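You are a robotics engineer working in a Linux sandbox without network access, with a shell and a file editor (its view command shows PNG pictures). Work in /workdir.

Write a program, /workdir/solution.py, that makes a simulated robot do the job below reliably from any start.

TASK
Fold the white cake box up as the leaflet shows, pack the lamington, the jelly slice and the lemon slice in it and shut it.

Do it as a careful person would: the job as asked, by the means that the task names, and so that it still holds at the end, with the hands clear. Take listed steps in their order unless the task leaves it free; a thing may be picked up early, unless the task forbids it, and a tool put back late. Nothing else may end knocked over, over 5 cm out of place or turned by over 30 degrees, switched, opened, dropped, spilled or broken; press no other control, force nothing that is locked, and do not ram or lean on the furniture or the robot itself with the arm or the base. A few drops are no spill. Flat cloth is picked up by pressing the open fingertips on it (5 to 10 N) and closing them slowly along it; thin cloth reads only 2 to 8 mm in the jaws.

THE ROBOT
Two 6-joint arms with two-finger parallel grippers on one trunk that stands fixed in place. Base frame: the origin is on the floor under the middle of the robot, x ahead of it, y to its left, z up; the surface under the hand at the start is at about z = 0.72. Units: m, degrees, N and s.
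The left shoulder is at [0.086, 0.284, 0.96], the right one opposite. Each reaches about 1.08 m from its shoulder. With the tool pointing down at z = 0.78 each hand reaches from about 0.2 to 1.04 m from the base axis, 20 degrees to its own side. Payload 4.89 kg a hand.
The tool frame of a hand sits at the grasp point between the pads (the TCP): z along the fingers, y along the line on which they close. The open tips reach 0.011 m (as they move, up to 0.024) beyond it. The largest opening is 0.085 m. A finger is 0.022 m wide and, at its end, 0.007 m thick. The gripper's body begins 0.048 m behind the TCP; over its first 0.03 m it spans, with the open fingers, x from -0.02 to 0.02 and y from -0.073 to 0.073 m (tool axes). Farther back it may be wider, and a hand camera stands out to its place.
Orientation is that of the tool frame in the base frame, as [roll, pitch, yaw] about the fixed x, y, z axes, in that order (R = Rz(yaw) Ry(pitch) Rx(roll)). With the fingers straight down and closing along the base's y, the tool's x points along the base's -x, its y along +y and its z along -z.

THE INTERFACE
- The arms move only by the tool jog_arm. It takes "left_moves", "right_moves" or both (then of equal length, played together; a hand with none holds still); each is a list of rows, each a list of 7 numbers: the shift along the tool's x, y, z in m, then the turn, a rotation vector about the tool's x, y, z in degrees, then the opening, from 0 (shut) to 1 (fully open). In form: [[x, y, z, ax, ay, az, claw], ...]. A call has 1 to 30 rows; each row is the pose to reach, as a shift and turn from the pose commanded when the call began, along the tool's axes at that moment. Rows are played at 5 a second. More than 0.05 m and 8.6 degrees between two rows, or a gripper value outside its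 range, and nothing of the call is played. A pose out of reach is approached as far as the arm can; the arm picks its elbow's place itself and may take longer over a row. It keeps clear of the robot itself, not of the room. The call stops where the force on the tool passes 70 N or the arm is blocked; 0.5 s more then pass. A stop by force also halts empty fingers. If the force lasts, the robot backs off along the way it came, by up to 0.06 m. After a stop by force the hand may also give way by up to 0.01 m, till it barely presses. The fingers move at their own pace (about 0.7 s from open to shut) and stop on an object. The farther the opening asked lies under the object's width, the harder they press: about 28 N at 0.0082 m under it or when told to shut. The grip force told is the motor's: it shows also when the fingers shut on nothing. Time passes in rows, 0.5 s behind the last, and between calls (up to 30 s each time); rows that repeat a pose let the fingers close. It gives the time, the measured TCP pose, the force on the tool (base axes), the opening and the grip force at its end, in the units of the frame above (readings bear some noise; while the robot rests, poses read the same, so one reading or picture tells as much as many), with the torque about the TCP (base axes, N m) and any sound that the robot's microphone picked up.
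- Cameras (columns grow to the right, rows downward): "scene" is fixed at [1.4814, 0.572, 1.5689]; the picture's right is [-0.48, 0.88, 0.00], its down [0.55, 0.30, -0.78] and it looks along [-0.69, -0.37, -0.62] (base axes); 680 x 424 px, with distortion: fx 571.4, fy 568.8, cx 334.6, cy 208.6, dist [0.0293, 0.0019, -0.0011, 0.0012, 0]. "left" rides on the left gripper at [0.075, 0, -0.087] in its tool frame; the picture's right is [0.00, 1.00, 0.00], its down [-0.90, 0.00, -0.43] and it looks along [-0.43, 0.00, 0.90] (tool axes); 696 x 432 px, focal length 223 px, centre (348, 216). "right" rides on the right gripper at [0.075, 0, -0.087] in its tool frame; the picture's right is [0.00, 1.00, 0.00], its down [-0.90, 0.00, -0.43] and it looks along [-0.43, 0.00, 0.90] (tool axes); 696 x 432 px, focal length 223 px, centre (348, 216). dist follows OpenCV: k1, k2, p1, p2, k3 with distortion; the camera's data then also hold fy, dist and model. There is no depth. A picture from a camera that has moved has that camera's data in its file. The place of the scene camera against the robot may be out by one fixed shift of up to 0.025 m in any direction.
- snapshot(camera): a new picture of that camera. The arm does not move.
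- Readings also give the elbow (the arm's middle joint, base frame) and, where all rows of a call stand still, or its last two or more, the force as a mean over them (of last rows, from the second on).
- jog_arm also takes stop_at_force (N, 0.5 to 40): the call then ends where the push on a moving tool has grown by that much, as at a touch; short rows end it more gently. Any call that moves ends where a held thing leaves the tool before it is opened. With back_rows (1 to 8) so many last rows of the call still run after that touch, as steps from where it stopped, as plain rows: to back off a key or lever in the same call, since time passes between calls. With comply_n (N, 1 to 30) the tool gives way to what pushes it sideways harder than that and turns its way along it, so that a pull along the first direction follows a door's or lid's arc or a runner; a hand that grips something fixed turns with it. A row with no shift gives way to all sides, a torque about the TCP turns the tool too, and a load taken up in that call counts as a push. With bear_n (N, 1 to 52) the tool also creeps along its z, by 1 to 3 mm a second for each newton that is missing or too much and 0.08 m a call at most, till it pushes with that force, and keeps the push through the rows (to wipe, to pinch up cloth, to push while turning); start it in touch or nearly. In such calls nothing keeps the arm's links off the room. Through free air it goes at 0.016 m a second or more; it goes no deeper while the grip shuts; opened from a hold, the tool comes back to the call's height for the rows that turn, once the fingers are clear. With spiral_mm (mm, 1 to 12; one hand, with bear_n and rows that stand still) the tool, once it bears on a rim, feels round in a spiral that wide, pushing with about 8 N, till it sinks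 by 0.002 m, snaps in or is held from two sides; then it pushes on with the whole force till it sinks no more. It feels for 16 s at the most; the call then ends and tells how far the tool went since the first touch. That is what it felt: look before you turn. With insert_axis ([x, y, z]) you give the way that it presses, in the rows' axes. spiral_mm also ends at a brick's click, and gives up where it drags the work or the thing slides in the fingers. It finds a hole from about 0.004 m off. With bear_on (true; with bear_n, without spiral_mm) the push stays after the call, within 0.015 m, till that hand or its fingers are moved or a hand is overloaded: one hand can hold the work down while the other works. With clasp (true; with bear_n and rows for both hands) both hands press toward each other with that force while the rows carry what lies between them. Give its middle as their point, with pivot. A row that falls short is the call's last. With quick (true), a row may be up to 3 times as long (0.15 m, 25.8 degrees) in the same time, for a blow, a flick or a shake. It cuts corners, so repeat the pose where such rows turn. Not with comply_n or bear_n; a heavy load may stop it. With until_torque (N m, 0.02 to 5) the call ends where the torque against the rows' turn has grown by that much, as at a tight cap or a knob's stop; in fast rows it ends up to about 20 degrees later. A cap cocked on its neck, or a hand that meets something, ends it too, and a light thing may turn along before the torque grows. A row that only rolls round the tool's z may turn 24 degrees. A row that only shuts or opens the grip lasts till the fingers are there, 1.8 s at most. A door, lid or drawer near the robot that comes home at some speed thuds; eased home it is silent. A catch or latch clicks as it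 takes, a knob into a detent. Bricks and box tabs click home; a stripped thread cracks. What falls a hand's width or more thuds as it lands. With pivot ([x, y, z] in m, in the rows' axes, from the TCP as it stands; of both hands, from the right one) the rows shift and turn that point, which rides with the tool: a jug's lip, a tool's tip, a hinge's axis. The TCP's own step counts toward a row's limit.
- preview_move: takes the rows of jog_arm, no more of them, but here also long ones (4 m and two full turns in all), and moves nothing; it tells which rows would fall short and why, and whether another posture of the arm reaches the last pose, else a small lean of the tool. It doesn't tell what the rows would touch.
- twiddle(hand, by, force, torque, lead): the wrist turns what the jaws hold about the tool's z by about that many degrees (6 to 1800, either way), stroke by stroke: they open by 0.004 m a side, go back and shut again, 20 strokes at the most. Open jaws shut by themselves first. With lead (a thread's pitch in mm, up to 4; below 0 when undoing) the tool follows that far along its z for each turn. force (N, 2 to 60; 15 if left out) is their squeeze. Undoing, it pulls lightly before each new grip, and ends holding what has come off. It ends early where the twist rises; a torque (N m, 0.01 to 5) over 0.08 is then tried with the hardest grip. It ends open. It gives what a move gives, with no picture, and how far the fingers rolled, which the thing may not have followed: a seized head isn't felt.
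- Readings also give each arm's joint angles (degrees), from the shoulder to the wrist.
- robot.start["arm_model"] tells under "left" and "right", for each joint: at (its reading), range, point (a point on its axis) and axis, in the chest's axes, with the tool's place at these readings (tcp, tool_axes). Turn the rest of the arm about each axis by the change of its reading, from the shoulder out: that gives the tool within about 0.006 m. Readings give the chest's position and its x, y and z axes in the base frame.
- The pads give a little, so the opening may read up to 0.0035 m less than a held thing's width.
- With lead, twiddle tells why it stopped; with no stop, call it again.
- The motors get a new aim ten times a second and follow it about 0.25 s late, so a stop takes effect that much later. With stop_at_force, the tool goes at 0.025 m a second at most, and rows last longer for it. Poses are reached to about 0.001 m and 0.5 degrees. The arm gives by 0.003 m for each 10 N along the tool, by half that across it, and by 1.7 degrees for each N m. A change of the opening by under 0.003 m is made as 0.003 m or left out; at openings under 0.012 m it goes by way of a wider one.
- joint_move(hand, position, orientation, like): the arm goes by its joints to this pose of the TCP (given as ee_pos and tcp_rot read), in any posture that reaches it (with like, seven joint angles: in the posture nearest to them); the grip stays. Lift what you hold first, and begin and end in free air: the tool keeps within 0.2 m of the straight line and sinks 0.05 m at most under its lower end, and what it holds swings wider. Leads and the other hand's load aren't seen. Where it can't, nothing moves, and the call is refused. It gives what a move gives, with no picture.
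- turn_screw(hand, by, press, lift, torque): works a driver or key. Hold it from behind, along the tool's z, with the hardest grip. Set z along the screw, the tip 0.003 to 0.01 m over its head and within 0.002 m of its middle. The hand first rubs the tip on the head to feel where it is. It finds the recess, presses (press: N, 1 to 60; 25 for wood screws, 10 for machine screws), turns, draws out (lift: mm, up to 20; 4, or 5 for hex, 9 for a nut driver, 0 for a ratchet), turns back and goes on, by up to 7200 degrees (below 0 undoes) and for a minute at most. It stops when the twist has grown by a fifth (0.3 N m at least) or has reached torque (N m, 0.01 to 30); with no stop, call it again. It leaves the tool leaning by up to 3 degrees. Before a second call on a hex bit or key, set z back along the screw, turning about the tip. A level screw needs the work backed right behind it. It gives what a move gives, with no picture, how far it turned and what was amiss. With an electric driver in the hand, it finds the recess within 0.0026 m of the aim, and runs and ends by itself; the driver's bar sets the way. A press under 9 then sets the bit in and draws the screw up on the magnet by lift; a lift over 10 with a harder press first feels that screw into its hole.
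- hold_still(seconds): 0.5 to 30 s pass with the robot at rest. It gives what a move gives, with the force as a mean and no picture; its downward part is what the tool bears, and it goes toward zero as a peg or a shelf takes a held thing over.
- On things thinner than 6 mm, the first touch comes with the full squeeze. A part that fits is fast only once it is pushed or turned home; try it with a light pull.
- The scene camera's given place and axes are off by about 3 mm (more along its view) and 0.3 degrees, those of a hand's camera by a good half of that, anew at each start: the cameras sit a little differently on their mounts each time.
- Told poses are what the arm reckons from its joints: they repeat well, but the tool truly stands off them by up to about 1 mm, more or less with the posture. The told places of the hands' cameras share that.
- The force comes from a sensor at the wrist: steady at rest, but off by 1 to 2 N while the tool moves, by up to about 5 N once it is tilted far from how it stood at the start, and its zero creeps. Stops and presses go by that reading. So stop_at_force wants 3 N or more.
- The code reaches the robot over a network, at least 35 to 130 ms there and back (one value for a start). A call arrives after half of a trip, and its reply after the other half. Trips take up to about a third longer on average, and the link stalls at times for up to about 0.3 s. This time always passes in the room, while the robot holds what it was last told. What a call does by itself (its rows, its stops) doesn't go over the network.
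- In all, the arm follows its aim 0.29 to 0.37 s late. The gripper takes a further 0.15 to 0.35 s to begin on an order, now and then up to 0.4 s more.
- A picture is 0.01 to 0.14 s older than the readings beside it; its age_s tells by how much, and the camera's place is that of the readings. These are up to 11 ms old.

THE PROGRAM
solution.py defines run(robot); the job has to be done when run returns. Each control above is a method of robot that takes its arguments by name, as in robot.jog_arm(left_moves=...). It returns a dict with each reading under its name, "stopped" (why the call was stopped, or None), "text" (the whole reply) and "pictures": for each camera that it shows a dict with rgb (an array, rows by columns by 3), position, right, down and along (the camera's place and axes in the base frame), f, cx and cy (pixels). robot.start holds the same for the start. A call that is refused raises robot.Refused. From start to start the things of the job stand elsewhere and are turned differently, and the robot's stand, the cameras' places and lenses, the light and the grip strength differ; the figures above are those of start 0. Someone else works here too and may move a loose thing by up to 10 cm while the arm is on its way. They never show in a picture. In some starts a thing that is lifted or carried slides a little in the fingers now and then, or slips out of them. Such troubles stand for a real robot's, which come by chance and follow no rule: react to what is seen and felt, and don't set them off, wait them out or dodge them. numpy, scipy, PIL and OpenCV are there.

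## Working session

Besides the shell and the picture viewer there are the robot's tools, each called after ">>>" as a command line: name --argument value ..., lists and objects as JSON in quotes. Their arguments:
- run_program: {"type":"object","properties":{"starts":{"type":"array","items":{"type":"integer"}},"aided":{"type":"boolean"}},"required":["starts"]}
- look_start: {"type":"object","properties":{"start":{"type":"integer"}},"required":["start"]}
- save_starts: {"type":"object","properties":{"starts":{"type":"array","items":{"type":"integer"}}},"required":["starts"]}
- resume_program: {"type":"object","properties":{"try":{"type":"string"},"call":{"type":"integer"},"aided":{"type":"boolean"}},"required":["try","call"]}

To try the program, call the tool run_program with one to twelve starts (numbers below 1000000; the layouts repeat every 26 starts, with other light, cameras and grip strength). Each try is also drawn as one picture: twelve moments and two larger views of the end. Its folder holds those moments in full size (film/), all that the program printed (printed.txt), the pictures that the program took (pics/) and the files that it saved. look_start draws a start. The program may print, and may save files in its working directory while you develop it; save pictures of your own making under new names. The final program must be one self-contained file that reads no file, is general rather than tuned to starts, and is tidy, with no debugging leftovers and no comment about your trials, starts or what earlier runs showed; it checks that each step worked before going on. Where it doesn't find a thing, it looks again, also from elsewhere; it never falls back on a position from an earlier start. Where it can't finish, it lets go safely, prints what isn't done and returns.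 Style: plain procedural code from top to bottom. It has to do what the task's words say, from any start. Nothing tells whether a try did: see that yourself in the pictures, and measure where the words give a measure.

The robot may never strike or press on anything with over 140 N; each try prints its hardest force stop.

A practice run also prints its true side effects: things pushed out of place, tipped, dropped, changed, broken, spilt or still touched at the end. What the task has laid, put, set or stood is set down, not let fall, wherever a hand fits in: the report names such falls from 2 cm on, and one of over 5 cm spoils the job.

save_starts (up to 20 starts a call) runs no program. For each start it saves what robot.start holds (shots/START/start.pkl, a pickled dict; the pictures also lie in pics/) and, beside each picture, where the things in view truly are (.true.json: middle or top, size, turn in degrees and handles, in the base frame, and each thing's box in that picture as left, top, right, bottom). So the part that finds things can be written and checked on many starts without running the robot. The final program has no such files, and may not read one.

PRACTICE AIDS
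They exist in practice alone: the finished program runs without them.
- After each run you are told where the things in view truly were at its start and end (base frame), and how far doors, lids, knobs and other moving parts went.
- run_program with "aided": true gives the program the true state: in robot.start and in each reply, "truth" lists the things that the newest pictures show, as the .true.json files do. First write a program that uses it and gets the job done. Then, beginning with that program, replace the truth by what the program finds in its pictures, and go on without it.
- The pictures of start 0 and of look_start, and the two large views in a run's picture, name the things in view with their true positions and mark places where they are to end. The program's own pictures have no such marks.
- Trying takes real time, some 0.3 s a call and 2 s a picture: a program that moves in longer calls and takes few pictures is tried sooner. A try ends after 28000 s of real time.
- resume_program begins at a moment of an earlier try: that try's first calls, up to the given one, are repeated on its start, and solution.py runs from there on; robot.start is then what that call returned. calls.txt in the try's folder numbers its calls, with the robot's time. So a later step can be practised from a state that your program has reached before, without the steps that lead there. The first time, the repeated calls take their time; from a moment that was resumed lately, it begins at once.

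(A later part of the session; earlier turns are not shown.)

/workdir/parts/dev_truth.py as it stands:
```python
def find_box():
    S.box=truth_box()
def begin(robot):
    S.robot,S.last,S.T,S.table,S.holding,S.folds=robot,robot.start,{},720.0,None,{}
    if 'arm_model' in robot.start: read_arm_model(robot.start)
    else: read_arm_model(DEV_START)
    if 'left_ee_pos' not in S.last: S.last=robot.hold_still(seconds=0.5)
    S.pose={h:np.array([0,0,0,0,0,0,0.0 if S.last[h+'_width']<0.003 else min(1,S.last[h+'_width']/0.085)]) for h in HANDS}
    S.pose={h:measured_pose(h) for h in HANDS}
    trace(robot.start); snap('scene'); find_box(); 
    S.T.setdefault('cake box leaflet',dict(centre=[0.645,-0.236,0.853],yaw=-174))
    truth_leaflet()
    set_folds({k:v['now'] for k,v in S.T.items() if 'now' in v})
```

```bash
cd /workdir && cat mk.sh && wc -l parts/*.py && cat exp.py
```

```text
cd /workdir; cat parts/a_head.py parts/b_arm.py parts/c_box.py parts/e_fold.py $(ls parts/f_*.py 2>/dev/null) parts/dev.py parts/dev_model.py parts/dev_truth.py exp.py > solution.py; python3 -m py_compile solution.py; date
  114 parts/a_head.py
  250 parts/b_arm.py
   91 parts/c_box.py
   38 parts/dev.py
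    1 parts/dev_model.py
   13 parts/dev_truth.py
  245 parts/e_fold.py
  752 total
def run(robot):
    begin(robot); S.mute=('LBE','RBE','RFE','RS')
    S.folds.update({'right side':82})
    roll_front_wall()
    travel({h:parked(h) for h in HANDS}); snap('scene'); note(truth_folds())
```

```bash
cd /workdir && cat parts/a_head.py parts/b_arm.py parts/c_box.py
```

```text
"""Fold the cake box as its leaflet shows, pack the three cakes and shut the lid.

Lengths are in mm and angles in degrees, except where the robot's own metres are converted.
The box frame has its origin on the table under the middle of the box's floor, X toward the
front wall, Y to the left of that and Z up.  A pose of a hand is the 7-vector
[x, y, z, yaw, lean_x, lean_y, grip] in the base frame: the TCP, the bearing of the side that
carries the camera, the lean of the wrist away from the vertical, and the opening (0 to 1).
"""
import itertools
from types import SimpleNamespace

import cv2
import numpy as np
from scipy import ndimage, optimize
from scipy.spatial import cKDTree
from scipy.spatial.transform import Rotation

HANDS = ("left", "right")
UP = np.array([0.0, 0.0, 1.0])

# The blank.
CARD = 3.0          # thickness
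HALF_X = 86.5       # floor, middle to the creases of the front and back walls
HALF_Y = 81.5       # floor, middle to the creases of the sides
WALL = 53.0         # height of the walls
EAR_X = 83.0        # middle of a side to the crease of an ear
TOP = 6.8           # width of the front wall's top
INNER = 50.0        # inner wall without its tabs
LID = 163.0
LID_HALF = 77.0
WING = 44.0
FLAP = 43.0

S = SimpleNamespace()   # what the program knows of the robot and the table


class Failed(Exception):
    """A step that could not be done."""


# ---------------------------------------------------------------- geometry

def sind(angle):
    return np.sin(np.radians(angle))


def cosd(angle):
    return np.cos(np.radians(angle))


def heading(angle):
    """The level unit vector with this bearing."""
    return np.array([cosd(angle), sind(angle), 0.0])


def bearing(vector):
    return np.degrees(np.arctan2(vector[1], vector[0]))


def wrap(angle):
    return (angle + 180.0) % 360.0 - 180.0


def turn_about(axis, angle):
    return Rotation.from_rotvec(np.asarray(axis, float) * angle, degrees=True).as_matrix()


def to_base(points, place=None):
    """Points of the box frame (or of the frame at place = x, y, yaw) in the base frame."""
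    x, y, yaw = S.box if place is None else place
    return np.asarray(points, float) @ turn_about(UP, yaw).T + [x, y, S.table]


def to_box(points, place=None):
    x, y, yaw = S.box if place is None else place
    return (np.asarray(points, float) - [x, y, S.table]) @ turn_about(UP, yaw)


def other(hand):
    return HANDS[1 - HANDS.index(hand)]


def tool_axes(poses):
    """The rotation matrix of the tool for one pose or many."""
    poses = np.asarray(poses, float)
    yaw, lean_x, lean_y = poses[..., 3], poses[..., 4], poses[..., 5]
    zero = np.zeros_like(yaw)
    upright = Rotation.from_euler("xyz", np.stack([zero + 180, zero, yaw], -1), degrees=True)
    lean = Rotation.from_rotvec(np.stack([-lean_y, lean_x, zero], -1), degrees=True)
    return (lean * upright).as_matrix()


def tip_reach(grip):
    """How far the fingertips stand beyond the TCP at this opening."""
    return np.interp(grip, [0, 0.25, 0.5, 0.75, 1], [24, 23.6, 21.6, 17.6, 11])


def pose_at(point, yaw, lean=(0, 0, 0), grip=0.0, part=(0, 0), place=None):
    """The pose that puts the fingertips on a point; point, yaw and lean are in the box frame.

    part is the spot of the fingertips that is meant, along the tool's x and y from their middle.
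    """
    turn = (S.box if place is None else place)[2]
    lean = turn_about(UP, turn) @ np.asarray(lean, float)
    pose = np.array([0, 0, 0, yaw + turn, lean[0], lean[1], grip], float)
    pose[:3] = to_base(point, place) - tool_axes(pose) @ [part[0], part[1], tip_reach(grip)]
    return pose


def raised(pose, height):
    """The same pose with the TCP this high over the table, unless it is higher already."""
    pose = np.array(pose, float)
    pose[2] = max(pose[2], S.table + height)
    return pose


# ---------------------------------------------------------------- the arms' shape

# Spheres (x, y, z, radius) in the tool frame: the fingers shut and open, then the rigid rest.
FINGERS_SHUT = np.array([[0, 2, 12, 12], [0, 4, -6, 13], [0, 15, -25, 18], [0, 28, -45, 21], [0, 42, -65, 22]], float)
FINGERS_OPEN = np.array([[0, 46, 0, 12], [0, 48, -18, 13], [0, 55, -36, 18], [0, 54, -56, 21], [0, 50, -78, 22]], float)
HAND_BODY = np.array([[0, 0, -72, 28], [0, 12, -100, 37], [0, -12, -100, 37], [0, 0, -135, 42], [0, 0, -170, 42],
                      [0, 0, -205, 42], [0, 0, -242, 48], [0, 0, -265, 42], [82, 0, -100, 27], [52, 0, -120, 18]], float)
FINGER_SPHERES = 2 * len(FINGERS_SHUT)
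HAND_SPHERES = FINGER_SPHERES + len(HAND_BODY)


def read_arm_model(start):
    """The link lengths and the shoulder of each arm, from the robot's own model."""
    S.arm = {}
    for hand in HANDS:
        model = start["arm_model"][hand]
        point = 1000 * (np.array(model["point"]) @ np.array(start["chest axes"]) + start["chest position"])
        tcp = 1000 * (np.array(model["tcp"]) @ np.array(start["chest axes"]) + start["chest position"])
        across = np.array(model["axis"][1]) @ np.array(start["chest axes"])
        offsets = (point - point[0]) @ across
        flat = point - np.outer(offsets, across)
        wrist = np.array(model["axis"][5]) @ np.array(start["chest axes"])
        neck = abs((point[6] - point[5]) @ wrist)
        centre = point[5] + wrist * ((point[6] - point[5]) @ wrist)
        S.arm[hand] = SimpleNamespace(
            base=point[0], offsets=offsets, neck=neck, tool=np.linalg.norm(tcp - centre),
            upper=np.linalg.norm(flat[3] - flat[1]), fore=np.linalg.norm(flat[4] - flat[3]))


def arm_spheres(hand, poses):
    """Spheres that cover the arm at each pose, the wrist's roll, and the reach that is left."""
    arm = S.arm[hand]
    poses = np.atleast_2d(poses)
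    axes = tool_axes(poses)
    x, z = axes[:, :, 0], axes[:, :, 2]
    centre = poses[:, :3] - arm.tool * z
    span = centre - arm.base
    radius = np.maximum(np.hypot(span[:, 0], span[:, 1]), 1.2 * abs(arm.offsets[5]))
    swing = np.arctan2(span[:, 1], span[:, 0]) - np.arcsin(arm.offsets[5] / radius)
    ahead = np.stack([np.cos(swing), np.sin(swing), 0 * swing], 1)
    across = np.cross(UP, ahead)
    neck = np.cross(z, across)
    neck /= np.linalg.norm(neck, axis=1, keepdims=True)
    knuckle = centre - arm.neck * neck
    wrist = knuckle + (arm.offsets[4] - arm.offsets[5]) * across
    roll = np.degrees(np.arctan2(np.sum(np.cross(neck, x) * z, 1), -np.sum(neck * x, 1)))
    out, high = np.sum((wrist - arm.base) * ahead, 1), wrist[:, 2] - arm.base[2]
    stretch = np.hypot(out, high)
    rise = np.arctan2(high, out) + np.arccos(np.clip(
        (arm.upper ** 2 + stretch ** 2 - arm.fore ** 2) / (2 * arm.upper * stretch), -1, 1))
    elbow = arm.base + arm.upper * (np.cos(rise)[:, None] * ahead + np.sin(rise)[:, None] * UP)
    grip = poses[:, 6, None, None]
    fingers = FINGERS_SHUT * (1 - grip) + FINGERS_OPEN * grip
    local = np.concatenate([fingers, fingers * [1, -1, 1, 1], np.broadcast_to(HAND_BODY, (len(poses), *HAND_BODY.shape))], 1)
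    centres = [poses[:, None, :3] + np.einsum("nij,nkj->nki", axes, local[:, :, :3])]
    radii = list(local[0, :, 3])
    outward = np.sign(arm.offsets[4] - arm.offsets[5]) * across
    for a, b, count, size in ((centre, knuckle - 20 * neck, 4, 45), (knuckle, wrist + 20 * outward, 5, 45),
                              (wrist, elbow + arm.offsets[3] * across, 9, 46),
                              (elbow + arm.offsets[1] * across, arm.base + arm.offsets[1] * across, 7, 62)):
        share = np.linspace(0, 1, count)[None, :, None]
        centres.append(a[:, None] * (1 - share) + b[:, None] * share)
        radii += [size] * count
    spare = np.minimum(arm.upper + arm.fore - stretch, stretch - 180)
    return SimpleNamespace(centres=np.concatenate(centres, 1), radii=np.array(radii), roll=roll,
                           spare=spare, swing=np.degrees(swing))


def unwound(hand, path):
    """The path with its yaw written so that plain interpolation keeps the wrist's roll in range."""
    path = np.array(path, float, ndmin=2)
    arm = arm_spheres(hand, path)
    path[:, 3] += 360 * np.round((arm.swing + 180 + arm.roll - path[:, 3]) / 360)
    return path


def room_clearance(arm):
    """The least room of an arm from its limits, the table and whatever stands tall on it."""
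    if np.abs(np.diff(arm.roll)).max(initial=0) > 180:
        return -100.0
    room = [4 * (171 - np.abs(arm.roll).max()), arm.spare.min() - 8,
            (arm.centres[:, FINGER_SPHERES:, 2] - arm.radii[FINGER_SPHERES:]).min() - S.table - 10]
    if S.tall is not None:
        distance = S.tall.query(arm.centres, distance_upper_bound=130)[0]
        room.append((distance - arm.radii).min())
    return min(room)


def mutual_clearance(one, two):
    """The least room between two arms; one of them may stand still."""
    distance = np.linalg.norm(one.centres[:, :, None] - two.centres[:, None], axis=3)
    return (distance - one.radii[:, None] - two.radii).min()


def filled(path, step=25.0, turn=12.0):
    """The path with poses put in, so that no two lie farther apart than this."""
    path = np.array(path, float, ndmin=2)
    rows = [path[0]]
    for a, b in zip(path, path[1:]):
        count = int(np.ceil(max(np.linalg.norm(b[:3] - a[:3]) / step, np.linalg.norm(b[3:6] - a[3:6]) / turn, 1)))
        rows += [a + (b - a) * k / count for k in range(1, count + 1)]
    return np.array(rows)


# ---------------------------------------------------------------- moving

def measured_pose(hand):
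    axes = Rotation.from_euler("xyz", S.last[hand + "_tcp_rot"], degrees=True).as_matrix()
    hinge = np.cross(UP, -axes[:, 2])
    tilt = np.degrees(np.arctan2(np.linalg.norm(hinge), -axes[2, 2]))
    hinge /= max(np.linalg.norm(hinge), 1e-9)
    yaw = bearing(turn_about(hinge, -tilt) @ axes[:, 0])
    pose = [*(1000 * np.array(S.last[hand + "_ee_pos"])), yaw, hinge[1] * tilt, -hinge[0] * tilt, S.pose[hand][6]]
    return unwound(hand, pose)[0]


def fingertip(hand, part=(0, 0)):
    """Where the fingertips are, in the box frame."""
    pose = measured_pose(hand)
    return to_box(pose[:3] + tool_axes(pose) @ [part[0], part[1], tip_reach(pose[6])])


def force(hand):
    """The force on the tool, in the axes of the box."""
    return np.array(S.last[hand + "_force"]) @ turn_about(UP, S.box[2])


def play(rows, **options):
    """Play rows of poses, given for one hand or both; tell why the robot stopped, if it did."""
    count = max(len(poses) for poses in rows.values())
    rows = {hand: np.array([*poses, *[poses[-1]] * (count - len(poses))]) for hand, poses in rows.items()}
    calls = int(np.ceil(count / 30))
    for chunk in np.array_split(np.arange(count), calls):
        moves = {}
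        for hand, poses in rows.items():
            axes = tool_axes(S.pose[hand])
            shifts = (poses[chunk, :3] - S.pose[hand][:3]) @ axes / 1000
            turns = Rotation.from_matrix(axes.T @ tool_axes(poses[chunk])).as_rotvec(degrees=True)
            moves[hand + "_moves"] = np.column_stack([shifts, turns, np.clip(poses[chunk, 6], 0, 1)]).tolist()
        S.last = S.robot.jog_arm(**moves, **options)
        trace()
        for hand, poses in rows.items():
            S.pose[hand] = poses[chunk[-1]].copy()
            if S.last["stopped"] or "bear_n" in options:
                S.pose[hand] = measured_pose(hand)
        if S.last["stopped"]:
            return S.last["stopped"]
    return None


def glide_rows(start, goal, speed):
    """Rows from start to goal (for any number of hands) that speed up and slow down gently."""
    need = max(max(np.linalg.norm(goal[hand][:3] - start[hand][:3]) / speed,
                   np.linalg.norm(goal[hand][3:6] - start[hand][3:6]) / 8.0) for hand in goal)
    ramp = np.array([0.2, 0.5, 0.8])
    for count in itertools.count(2):
        pace = np.minimum(np.r_[ramp, np.ones(count)][:count], np.r_[ramp, np.ones(count)][:count][::-1])
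        if pace.sum() >= need:
            break
    share = (np.cumsum(pace) / pace.sum())[:, None]
    return {hand: start[hand] * (1 - share) + goal[hand] * share for hand in goal}


def glide(legs, speed=42.0):
    """Move through free air, in straight legs; each leg gives the goal of one hand or both."""
    hands = [hand for hand in HANDS if any(hand in leg for leg in legs)]
    now = {hand: S.pose[hand] for hand in hands}
    calls = [{hand: [] for hand in hands}]
    for leg in legs:
        goal = {hand: unwound(hand, leg[hand])[0] if hand in leg else now[hand] for hand in hands}
        if all(np.abs(goal[hand] - now[hand]).max() < 0.01 for hand in hands):
            continue
        rows = glide_rows(now, goal, speed)
        if len(calls[-1][hands[0]]) + len(rows[hands[0]]) > 30:
            calls.append({hand: [] for hand in hands})
        for hand in hands:
            calls[-1][hand] += list(rows[hand])
        now = goal
    for rows in calls:
        if hands and rows[hands[0]] and play(rows):
            raise Failed("a hand was stopped on its way: " + S.last["stopped"])


def stroke(hand, path, step=5.0, **options):
    """Follow a path of poses at an even, slow pace."""
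    rows = filled([S.pose[hand], *unwound(hand, path)], step, 7.0)[1:]
    stopped = play({hand: rows}, **options)
    if stopped and "stop_at_force" not in options:
        raise Failed("a hand was stopped at work: " + stopped)
    return stopped


def resync(hands=HANDS):
    """In free air: take over the measured pose where a push has left the commanded one unknown."""
    for hand in hands:
        pose = measured_pose(hand)
        if np.linalg.norm(pose[:3] - S.pose[hand][:3]) > 1.5 or np.linalg.norm(pose[3:6] - S.pose[hand][3:6]) > 0.8:
            S.pose[hand] = pose


def route_clearance(start, legs):
    now, room = dict(start), 100.0
    for leg in legs:
        goal = {**now, **leg}
        count = max(len(filled([now[hand], goal[hand]])) for hand in HANDS)
        arms = [arm_spheres(hand, np.linspace(now[hand], goal[hand], count)) for hand in HANDS]
        room = min(room, mutual_clearance(*arms), *(room_clearance(arm) for arm in arms))
        now = goal
    return room


def parked(hand, height=330.0):
    """A pose high up on the hand's own side, out of the other's way."""
    side = np.sign(S.arm[hand].base[1])
    return unwound(hand, [520, side * 330, S.table + height, 180, 0, 0, S.pose[hand][6]])[0]


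def travel(goals):
    """Bring one hand or both to these poses, over the box and clear of each other and the leaflet."""
    start = {hand: S.pose[hand] for hand in HANDS}
    goals = {hand: unwound(hand, goal)[0] for hand, goal in goals.items()}
    ends = {**start, **goals}
    enough = min(15.0, route_clearance(start, [{}]) - 2, route_clearance(ends, [{}]) - 2)
    best = (-np.inf, None)
    for height in (S.over, S.over + 100, max(S.over + 150, 350)):
        lifted = {hand: raised(start[hand], height) for hand in goals}
        above = {hand: raised(goals[hand], height) for hand in goals}
        routes = [[lifted, above, goals]]
        for a, b in (HANDS, HANDS[::-1]):
            if len(goals) == 2:
                routes.append([lifted, {a: above[a]}, {b: above[b]}, goals])
            if b in goals:
                high = raised(start[a], height)
                routes.append([{a: high, b: lifted[b]}, {a: parked(a, height)}, {b: above[b]},
                               {a: raised(ends[a], height), b: goals[b]}, {a: ends[a]}] if a in goals else
                              [lifted, {b: parked(b, height)}, above, goals])
        for route in routes:
            room = route_clearance(start, route)
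            if room > best[0]:
                best = (room, route)
            if room >= enough:
                break
        if best[0] >= enough:
            break
    if best[0] < min(enough, 0):
        raise Failed("no free way for the hands")
    glide(best[1])
    resync(goals)


# ---------------------------------------------------------------- the box's shape

SIDE = {1: "left", -1: "right"}
END = {1: "front", -1: "back"}


def both_halves(half):
    return half + [(x, -y) for x, y in half[::-1]]


def blank_panels():
    """Each panel: its parent, a point of its crease, the bearing in which it lies, its outline."""
    rim, roll, hinge = HALF_X + WALL, HALF_X + WALL + TOP, -HALF_X - WALL
    tip, nose = roll + INNER, hinge - LID
    panels = {
        "floor": (None, (0, 0), 0, both_halves([(HALF_X, HALF_Y), (-HALF_X, HALF_Y)])),
        "front wall": ("floor", (HALF_X, 0), 0, both_halves([(rim, HALF_Y), (HALF_X, HALF_Y)])),
        "wall top": ("front wall", (rim, 0), 0, both_halves([(roll, 78), (rim, 78)])),
        "inner wall": ("wall top", (roll, 0), 0, both_halves(
            [(tip, 27), (tip + 3, 29), (tip + 3, 60), (tip, 62), (tip, 75.5), (roll, 78)])),
        "back wall": ("floor", (-HALF_X, 0), 180, both_halves([(-HALF_X, HALF_Y), (hinge, HALF_Y)])),
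        "lid": ("back wall", (hinge, 0), 180, both_halves([(hinge, LID_HALF), (nose, LID_HALF)])),
        "flap": ("lid", (nose, 0), 180, both_halves([(nose, 72), (nose - FLAP, 60)])),
    }
    for sy in SIDE:
        edge = HALF_Y + WALL
        outline = [(EAR_X, HALF_Y), (EAR_X, edge), (-EAR_X, edge), (-EAR_X, HALF_Y)]
        panels[f"{SIDE[sy]} side"] = ("floor", (0, sy * HALF_Y), sy * 90, [(x, sy * y) for x, y in outline])
        outline = [(-145, LID_HALF), (-147, 88), (-158, 101), (-175, 112), (-194, 121), (-277, 121), (-293, LID_HALF)]
        panels[f"{SIDE[sy]} wing"] = ("lid", (-225, sy * LID_HALF), sy * 90, [(x, sy * y) for x, y in outline])
        for sx in END:
            outline = [(EAR_X, 84.5), (142, 84.5), (142, 121.5), (123, 132), (EAR_X, 132)]
            panels[f"{SIDE[sy]} {END[sx]} ear"] = (f"{SIDE[sy]} side", (sx * EAR_X, sy * 108), 90 - sx * 90,
                                                   [(sx * x, sy * y) for x, y in outline])
    return panels


PANELS = blank_panels()


def panel_frame(name, folds):
    """The turn and shift that take a panel from the flat blank to where these folds put it."""
    parent, crease, outward, _ = PANELS[name]
    if parent is None:
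        return np.eye(3), np.zeros(3)
    turn = turn_about(np.cross(heading(outward), UP), folds.get(name, 0.0))
    crease = np.array([*crease, CARD / 2])
    outer, shift = panel_frame(parent, folds)
    return outer @ turn, outer @ (crease - turn @ crease) + shift


def on_panel(name, points, folds, depth=CARD / 2):
    """Points (x, y) of the flat blank, on a folded panel; depth is 0 on its outer face."""
    turn, shift = panel_frame(name, folds)
    points = np.asarray(points, float)
    return np.concatenate([points, np.full((*points.shape[:-1], 1), depth)], -1) @ turn.T + shift


def panel_grid(name, pitch):
    """Points all over a flat panel and along its outline."""
    outline = np.array(PANELS[name][3], float)
    low, high = outline.min(0), outline.max(0)
    grid = np.mgrid[low[0]:high[0]:pitch, low[1]:high[1]:pitch].reshape(2, -1).T
    inside = [cv2.pointPolygonTest(outline.astype(np.float32), (float(x), float(y)), False) >= 0 for x, y in grid]
    rim = [np.linspace(a, b, int(np.linalg.norm(b - a) / pitch) + 2) for a, b in zip(outline, np.roll(outline, -1, 0))]
    return np.vstack([grid[inside], *rim])


PANEL_GRIDS = {name: panel_grid(name, 9.0) for name in PANELS}


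def standing_card(*changes, without=()):
    """A search tree of the card that stands up now, or will after each of these changes of its folds."""
    points = np.vstack([on_panel(name, PANEL_GRIDS[name], {**S.folds, **change})
                        for change in ({}, *changes) for name in PANELS if name not in without])
    points = points[points[:, 2] > 10]
    return cKDTree(to_base(points)) if len(points) else None


def card_clearance(arm, card, first=0):
    if card is None:
        return 100.0
    return (card.query(arm.centres[:, first:], distance_upper_bound=150)[0] - arm.radii[first:]).min()


def set_folds(folds):
    """Note how the creases stand, and so how high the hands must travel."""
    S.folds.update(folds)
    S.over = 75 + max(40, *(on_panel(name, PANELS[name][3], S.folds)[:, 2].max() for name in PANELS))
```

```bash
cd /workdir && cat parts/e_fold.py; cat parts/dev.py parts/dev_truth.py; ls parts
```

```text
# ---------------------------------------------------------------- one hand holds, the other works

def hold_choices(spots):
    """Ways to press on one of these spots of the card, each with its cost."""
    leans = [(0, way) for way in range(0, 180, 45)] + [(lean, way) for lean in (12, 22, 32) for way in range(0, 360, 45)]
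    return [(cost + 0.15 * lean, pose_at((x, y, CARD + 0.2 * lean), way + flip, lean * heading(way)))
            for cost, x, y in spots for lean, way in leans for flip in (0, 180)]


def choose_hands(jobs, spots, card):
    """Pick the job (cost, style, path), its hand, and a hold for the other hand, for the most room."""
    best = (-np.inf, None)
    holds = hold_choices(spots)
    for worker in HANDS:
        holder = other(worker)
        good_holds = []
        for cost, pose in holds:
            arm = arm_spheres(holder, [pose, raised(pose, 90)])
            room = min(room_clearance(arm), card_clearance(arm, card) + 10)
            if room > 3:
                arm.centres = arm.centres[:1]
                good_holds.append((cost, pose, arm, room))
        good_holds.sort(key=lambda hold: hold[0] - min(hold[3], 25))
        for job_cost, style, path in jobs:
            key_poses = filled([raised(path[0], S.over), *path], 40, 30)
            arm = arm_spheres(worker, key_poses[np.linspace(0, len(key_poses) - 1, min(len(key_poses), 14)).astype(int)])
            own_room = min(room_clearance(arm), 25)
            for hold_cost, pose, held, held_room in good_holds:
                if min(own_room, held_room) - job_cost - hold_cost > best[0]:
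                    room = min(own_room, held_room, mutual_clearance(arm, held))
                    if room > 0 and room - job_cost - hold_cost > best[0]:
                        best = (room - job_cost - hold_cost, (worker, style, path, pose))
    if best[1] is None:
        raise Failed("the hands have no room at the box")
    note("choice", round(best[0]), best[1][0], best[1][1], "hold", to_box(best[1][3][:3]).round(), (best[1][3][3] - S.box[2]).round(), best[1][3][4:6].round())
    return best[1]


def press(hand, pose, push):
    """From just over the card, come down on it at this pose and keep bearing on it."""
    stroke(hand, [pose + [0, 0, 5, 0, 0, 0, 0]])
    if not stroke(hand, [pose - [0, 0, 6, 0, 0, 0, 0]], step=2.0, stop_at_force=4):
        raise Failed("the holding hand found no card")
    down = tool_axes(S.pose[hand]).T @ -UP
    play({hand: [S.pose[hand]] * 4}, bear_n=push, bear_on=True, insert_axis=down.tolist())
    S.holding = hand


def let_go():
    """Lift the holding hand off the card."""
    if S.holding:
        hand, S.holding = S.holding, None
        stroke(hand, [S.pose[hand] + [0, 0, rise, 0, 0, 0, 0] for rise in (10, 16, 30)], step=8.0)
        S.pose[hand] = measured_pose(hand)


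def set_up(jobs, spots, card, push):
    """Bring the hands to a job, with one of them holding the card down; give the other and its style."""
    worker, style, path, hold = choose_hands(jobs(), spots, card)
    holder = other(worker)
    travel({holder: hold + [0, 0, 20, 0, 0, 0, 0], worker: raised(path[0], S.over)})
    press(holder, hold, push)
    find_box()
    return worker, style


JAW = 85.0          # the widest opening
FINGER = 12.0       # thickness of a finger with the block behind its pad


def pad_poses(name, skew):
    """A maker of poses for work across the crease of a panel, with the fingers closing across it.

    It takes the distance out from the crease and the height of the lower edge of the outer finger's pad,
    the gap between the pads, and the outward lean of the wrist.
    """
    _, crease, outward, _ = PANELS[name]

    def pad(distance, height, gap=66.0, lean=3.5):
        return pose_at(np.array([*crease, height]) + distance * heading(outward), outward + skew,
                       lean * heading(outward), gap / JAW, (0, gap / 2 * sind(skew)))
    return pad


def lift_edge(hand, name, width, skew, squeeze=15.0, clear=6.0):
    """Press the pad on the edge of a flat panel, lift it by friction till its crease takes a set, and get under it."""
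    pad, out = pad_poses(name, skew), heading(PANELS[name][2])
    for _ in range(3):
        glide([{hand: pad(width + clear, 9)}])
        if not stroke(hand, [pad(width + clear, -5)], step=2.0, stop_at_force=3):
            raise Failed("no table under the lifting hand")
        low = fingertip(hand, (0, 33 * sind(skew)))[2] - 0.4
        rest = force(hand) @ out
        reach = width - squeeze / 2.8
        for _ in range(3):
            stroke(hand, [pad(reach, low)] * 2, step=2.5)
            missing = squeeze - (force(hand) @ out - rest)
            note("  edge", low, reach - width, fingertip(hand, (0, 33 * sind(skew))), force(hand))
            if abs(missing) < 3.0:
                break
            reach -= np.clip(missing / 2.6, -3, 4)
        stroke(hand, [pad(reach * cosd(a), low + (width + reach) / 2 * sind(a)) for a in np.linspace(0, 40, 7)])
        held = force(hand) @ out - rest > 3.0
        note("  lifted", held, force(hand), truth_folds())
        stroke(hand, [pad(width + 1, width * 0.62), pad(width + 8, width * 0.45), pad(width + 8, 9)], step=8.0)
        if held:
            return
    raise Failed(f"the edge of the {name} slipped off the pad")


def bend_path(pad, width, angle, lean):
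    """The way of a pad that takes a panel at its lifted edge and pushes it over to this angle."""
    below = width * 0.2
    path = [pad(width + 6, 1.8)]
    for a in (14, 25, 37, 50, 63, 76):
        tilt = np.interp(a, [30, 80], [3.5, lean])
        height = max(1.8, CARD / 2 * (1 - cosd(a)) + width * sind(a) - below)
        on_edge = width * cosd(a) + CARD / 2 * sind(a) - below * np.tan(np.radians(tilt)) - 1.0
        on_face = (height - CARD / 2) / np.tan(np.radians(a)) + CARD / 2 / sind(a)
        path.append(pad(max(on_edge, on_face), height, np.interp(a, [35, 80], [66, 32]), tilt))
    radius = width - below
    return path + [pad(radius * cosd(a) + CARD / 2 * sind(a), CARD / 2 * (1 - cosd(a)) + radius * sind(a), 32, lean)
                   for a in np.linspace(90, angle, 7)]


def dwell(seconds):
    S.last = S.robot.hold_still(seconds=seconds)
    trace()


def fold_flat_panel(name, width, angle, spots):
    """Raise a panel that lies on the table and keep it bent well past upright, so that it stays standing."""
    def jobs():
        return [(0.1 * abs(lean - 12), (skew, lean), bend_path(pad_poses(name, skew), width, angle, lean))
                for skew in (90, -90) for lean in (4, 12, 20)]

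    hand, (skew, lean) = set_up(jobs, spots, standing_card({name: 90}, {name: angle}), 35)
    lift_edge(hand, name, width, skew)
    pad = pad_poses(name, skew)
    path = bend_path(pad, width, angle, lean)
    stroke(hand, path)
    dwell(5)
    note("  pushed", force(hand), truth_folds())
    stroke(hand, [*path[:6:-1], pad(25, width - 8, 60, lean), pad(28, width + 25, 60, lean)], step=12.0)
    let_go()
    set_folds({name: 82})
    note(name, truth_folds())


def on_inner_wall(wall, top, inner, radius):
    """A point of the inner wall's outer face at these folds, as distance from the front crease and height."""
    folds = {"front wall": wall, "wall top": top, "inner wall": inner}
    x, _, z = on_panel("inner wall", (HALF_X + WALL + TOP + radius, 0), folds, 0)
    return np.array([x - HALF_X, z])


def roll_paths(skew):
    """The ways of the fingers that crease the front wall's top, raise the wall, and turn the inner wall down."""
    pad = pad_poses("front wall", skew)
    crease = [pad(WALL + TOP + INNER + 6, 1.8)]
    crease += [pad(*on_inner_wall(*folds, INNER) - [2, 8.5]) for folds in
               ((0, 8, 6), (6, 13, 9), (12, 21, 12), (17, 32, 13), (18, 45, 14), (15, 60, 14))]
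    crease += [pad(*on_inner_wall(*folds, radius)) for *folds, radius in
               ((9, 78, 14, 42), (3, 98, 14, 41), (0, 118, 14, 39), (0, 138, 14, 37))]
    rise = [pad(WALL + 11, 1.8, 72)]
    rise += [pad(56 * cosd(a) + 2.5 * sind(a), max(1.8, 56 * sind(a) - 9), gap, lean) for a, gap, lean in
             ((14, 72, 3), (25, 72, 3), (37, 74, 4), (50, 78, 8), (62, 80, 14), (75, 80, 22), (88, 80, 30))]
    down = []
    for fold, radius, lean in ((-14, 37, 28), (0, 36, 19), (15, 36, 10), (30, 36, 3), (45, 37, 0), (60, 38, 0), (75, 39, 0), (86, 40, 0)):
        distance, height = on_inner_wall(90, 90, fold, radius)
        down.append(pad(2, height - (2 - distance) * np.tan(np.radians(lean)), (2 - distance) / cosd(lean), lean))
    return crease, rise, down


def roll_front_wall():
    def jobs():
        return [(0, skew, list(itertools.chain(*roll_paths(skew)))) for skew in (90, -90)]

    def show(tag):
        note(tag, fingertip(hand, (0, S.last[hand + "_width"] * 500 * sind(skew))), force(hand), round(S.last[hand + "_width"] * 1000), truth_folds())

    hand, skew = set_up(jobs, [(0, -50, 0), (2, -35, 0), (1, -45, 20), (1, -45, -20)], standing_card(), 35)
    lift_edge(hand, "inner wall", INNER, skew)
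    snap("scene")
    crease, rise, down = roll_paths(skew)
    for part in (crease[:3], crease[3:5], crease[5:7], crease[7:9], crease[9:]):
        stroke(hand, part)
        show("  crease")
    pad = pad_poses("front wall", skew)
    stroke(hand, [*crease[:6:-1], pad(WALL + 30, 35), pad(WALL + 25, 12)], step=12)
    show("creased")
    find_box()
    lift_edge(hand, "front wall", WALL + 4, skew, squeeze=13.0, clear=12.0)
    show("  let down")
    crease, rise, down = roll_paths(skew)
    for part in (rise[:4], rise[4:6], rise[6:], *[[p] for p in down]):
        stroke(hand, part + part[-1:], step=5.0)
        snap("scene")
        show("  roll")
    play({hand: [pad(-3.4, 14, 0, 0)] * 5})
    show("  pinch")
    play({hand: [pad(11.6, 16, 30, 0)] * 4})
    show("  open")
    stroke(hand, [pad(11.6, 75, 30, 0)], step=12)
    let_go()
    note("front", truth_folds())


def ear_path(sx, sy, angle, yaw, lean):
    """The fingertip's way round the crease of an ear, from outside till the ear lies at this angle."""
    stand = S.folds[f"{SIDE[sy]} side"]
    centre = np.array([sx * EAR_X, sy * (HALF_Y + 12 / np.tan(np.radians(stand))), 13.0])
    path = []
    for a in np.linspace(-10, angle, 13):
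        along, ahead = np.array([sx * cosd(a), -sy * sind(a), 0]), np.array([-sx * sind(a), -sy * cosd(a), 0])
        skew = bearing(ahead) - yaw
        tip = centre + 42 * along - (CARD / 2 + 11 * abs(cosd(skew)) + FINGER * abs(sind(skew))) * ahead
        if not path:
            path.append(pose_at(tip + 24 * heading(sy * 90), yaw, -lean * ahead))
        path.append(pose_at(tip, yaw, -lean * ahead))
    return path


def fold_ear(sx, sy, angle=130):
    name = f"{SIDE[sy]} {END[sx]} ear"

    def jobs():
        return [(cost + yaw % 90 / 30, (yaw, lean), ear_path(sx, sy, angle, yaw, lean))
                for yaw in range(0, 360, 45) for cost, lean in ((0, 12), (4, 4))]

    spots = [(0, -sx * 30, -sy * 30), (0, -sx * 40, 0), (0, 0, -sy * 35), (0, -sx * 45, -sy * 40), (0, sx * 20, -sy * 45), (0, -sx * 50, sy * 30)]
    hand, style = set_up(jobs, spots, standing_card({name: 90}), 25)
    path = ear_path(sx, sy, angle, *style)
    glide([{hand: path[0]}])
    stroke(hand, path[:5], step=7.0)
    note("  ear early", force(hand), truth_folds())
    stroke(hand, path[5:], step=7.0)
    dwell(3)
    note("  ear", force(hand), truth_folds())
    stroke(hand, [*path[-2:-9:-1], raised(path[-8], 110)], step=10.0)
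    let_go()
    set_folds({name: 75})
    note(name, truth_folds())


# ---------------------------------------------------------------- dev only
import pickle, time
np.set_printoptions(precision=1, suppress=True, linewidth=200)
def note(*a):
    print(f"{S.last['time_s']:.0f}", *[round(x,1) if isinstance(x,float) else x for x in a])
def short(n):
    n=n.replace('white cake box','').strip().replace('lid wing','wing').replace('lid flap','flap') or 'box'
    return n.replace('left','@').replace('right','left').replace('@','right')
def trace(r=None):
    r=r or S.last
    for t in r.get('truth',[]): S.T[short(t['name'])]=dict(t,time=r.get('time_s'))
    S.fresh={short(t['name']) for t in r.get('truth',[])}
    extra=[l[:160] for l in r['text'].split('\n') if not l.startswith(('left_','right_','chest','time_s','left joints','right joints','truth','stops so far')) and 'as much as was asked' not in l]
    if extra and 'left_ee_pos' in r: print('   >>',extra)
def truth_folds():
    ab=lambda k:''.join(w[0] for w in k.split()).upper() if ' ' in k else k
    b=truth_box(); d=to_box([b[0],b[1],0])
    return f"box({d[0]:.1f},{d[1]:.1f},{b[2]-S.box[2]:.1f}){'' if 'box' in S.fresh else '?'} "+' '.join(f"{ab(k)}={v['now']:.0f}{'' if k in S.fresh else '?'}" for k,v in sorted(S.T.items()) if 'now' in v and abs(v['now'])>1.5 and ab(k) not in getattr(S,'mute',()))
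def snap(c,name=None):
    r=S.robot.snapshot(camera=c); trace(r)
    if name: pickle.dump(r,open(name+'.pkl','wb'))
    return r['pictures'][c]
def truth_box():
    b=S.T['box']; c=1000*np.array(b['centre'][:2]); yaw=b['yaw']-90
    P,Q=[[0,0]],[c]
    for n in PANELS:
        if n in S.fresh and n in S.T and PANELS[n][0]=='floor':
            P.append(PANELS[n][1]); Q.append(1000*np.array(S.T[n]['pivot'][:2]))
    P,Q=np.array(P,float),np.array(Q)
    f=lambda v:np.r_[(P@turn_about(UP,v[2])[:2,:2].T+v[:2]-Q).ravel(),(v[2]-yaw)*1.0]
    return optimize.least_squares(f,[*c,yaw]).x
def truth_leaflet():
    t=S.T.get('cake box leaflet')
    if not t: S.tall=None; return
    n=heading(t['yaw']-90); u=np.cross(UP,n); c=1000*np.array([*t['centre'][:2],0.72])
    S.tall=cKDTree([c+u*a+n*(96-134*s)+UP*265*s for a in np.linspace(-210,210,29) for s in np.linspace(0,1,21)])
def find_box():
    S.box=truth_box()
def begin(robot):
    S.robot,S.last,S.T,S.table,S.holding,S.folds=robot,robot.start,{},720.0,None,{}
    if 'arm_model' in robot.start: read_arm_model(robot.start)
    else: read_arm_model(DEV_START)
    if 'left_ee_pos' not in S.last: S.last=robot.hold_still(seconds=0.5)
    S.pose={h:np.array([0,0,0,0,0,0,0.0 if S.last[h+'_width']<0.003 else min(1,S.last[h+'_width']/0.085)]) for h in HANDS}
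    S.pose={h:measured_pose(h) for h in HANDS}
    trace(robot.start); snap('scene'); find_box(); 
    S.T.setdefault('cake box leaflet',dict(centre=[0.645,-0.236,0.853],yaw=-174))
    truth_leaflet()
    set_folds({k:v['now'] for k,v in S.T.items() if 'now' in v})
a_head.py
b_arm.py
c_box.py
dev.py
dev_model.py
dev_truth.py
e_fold.py
```

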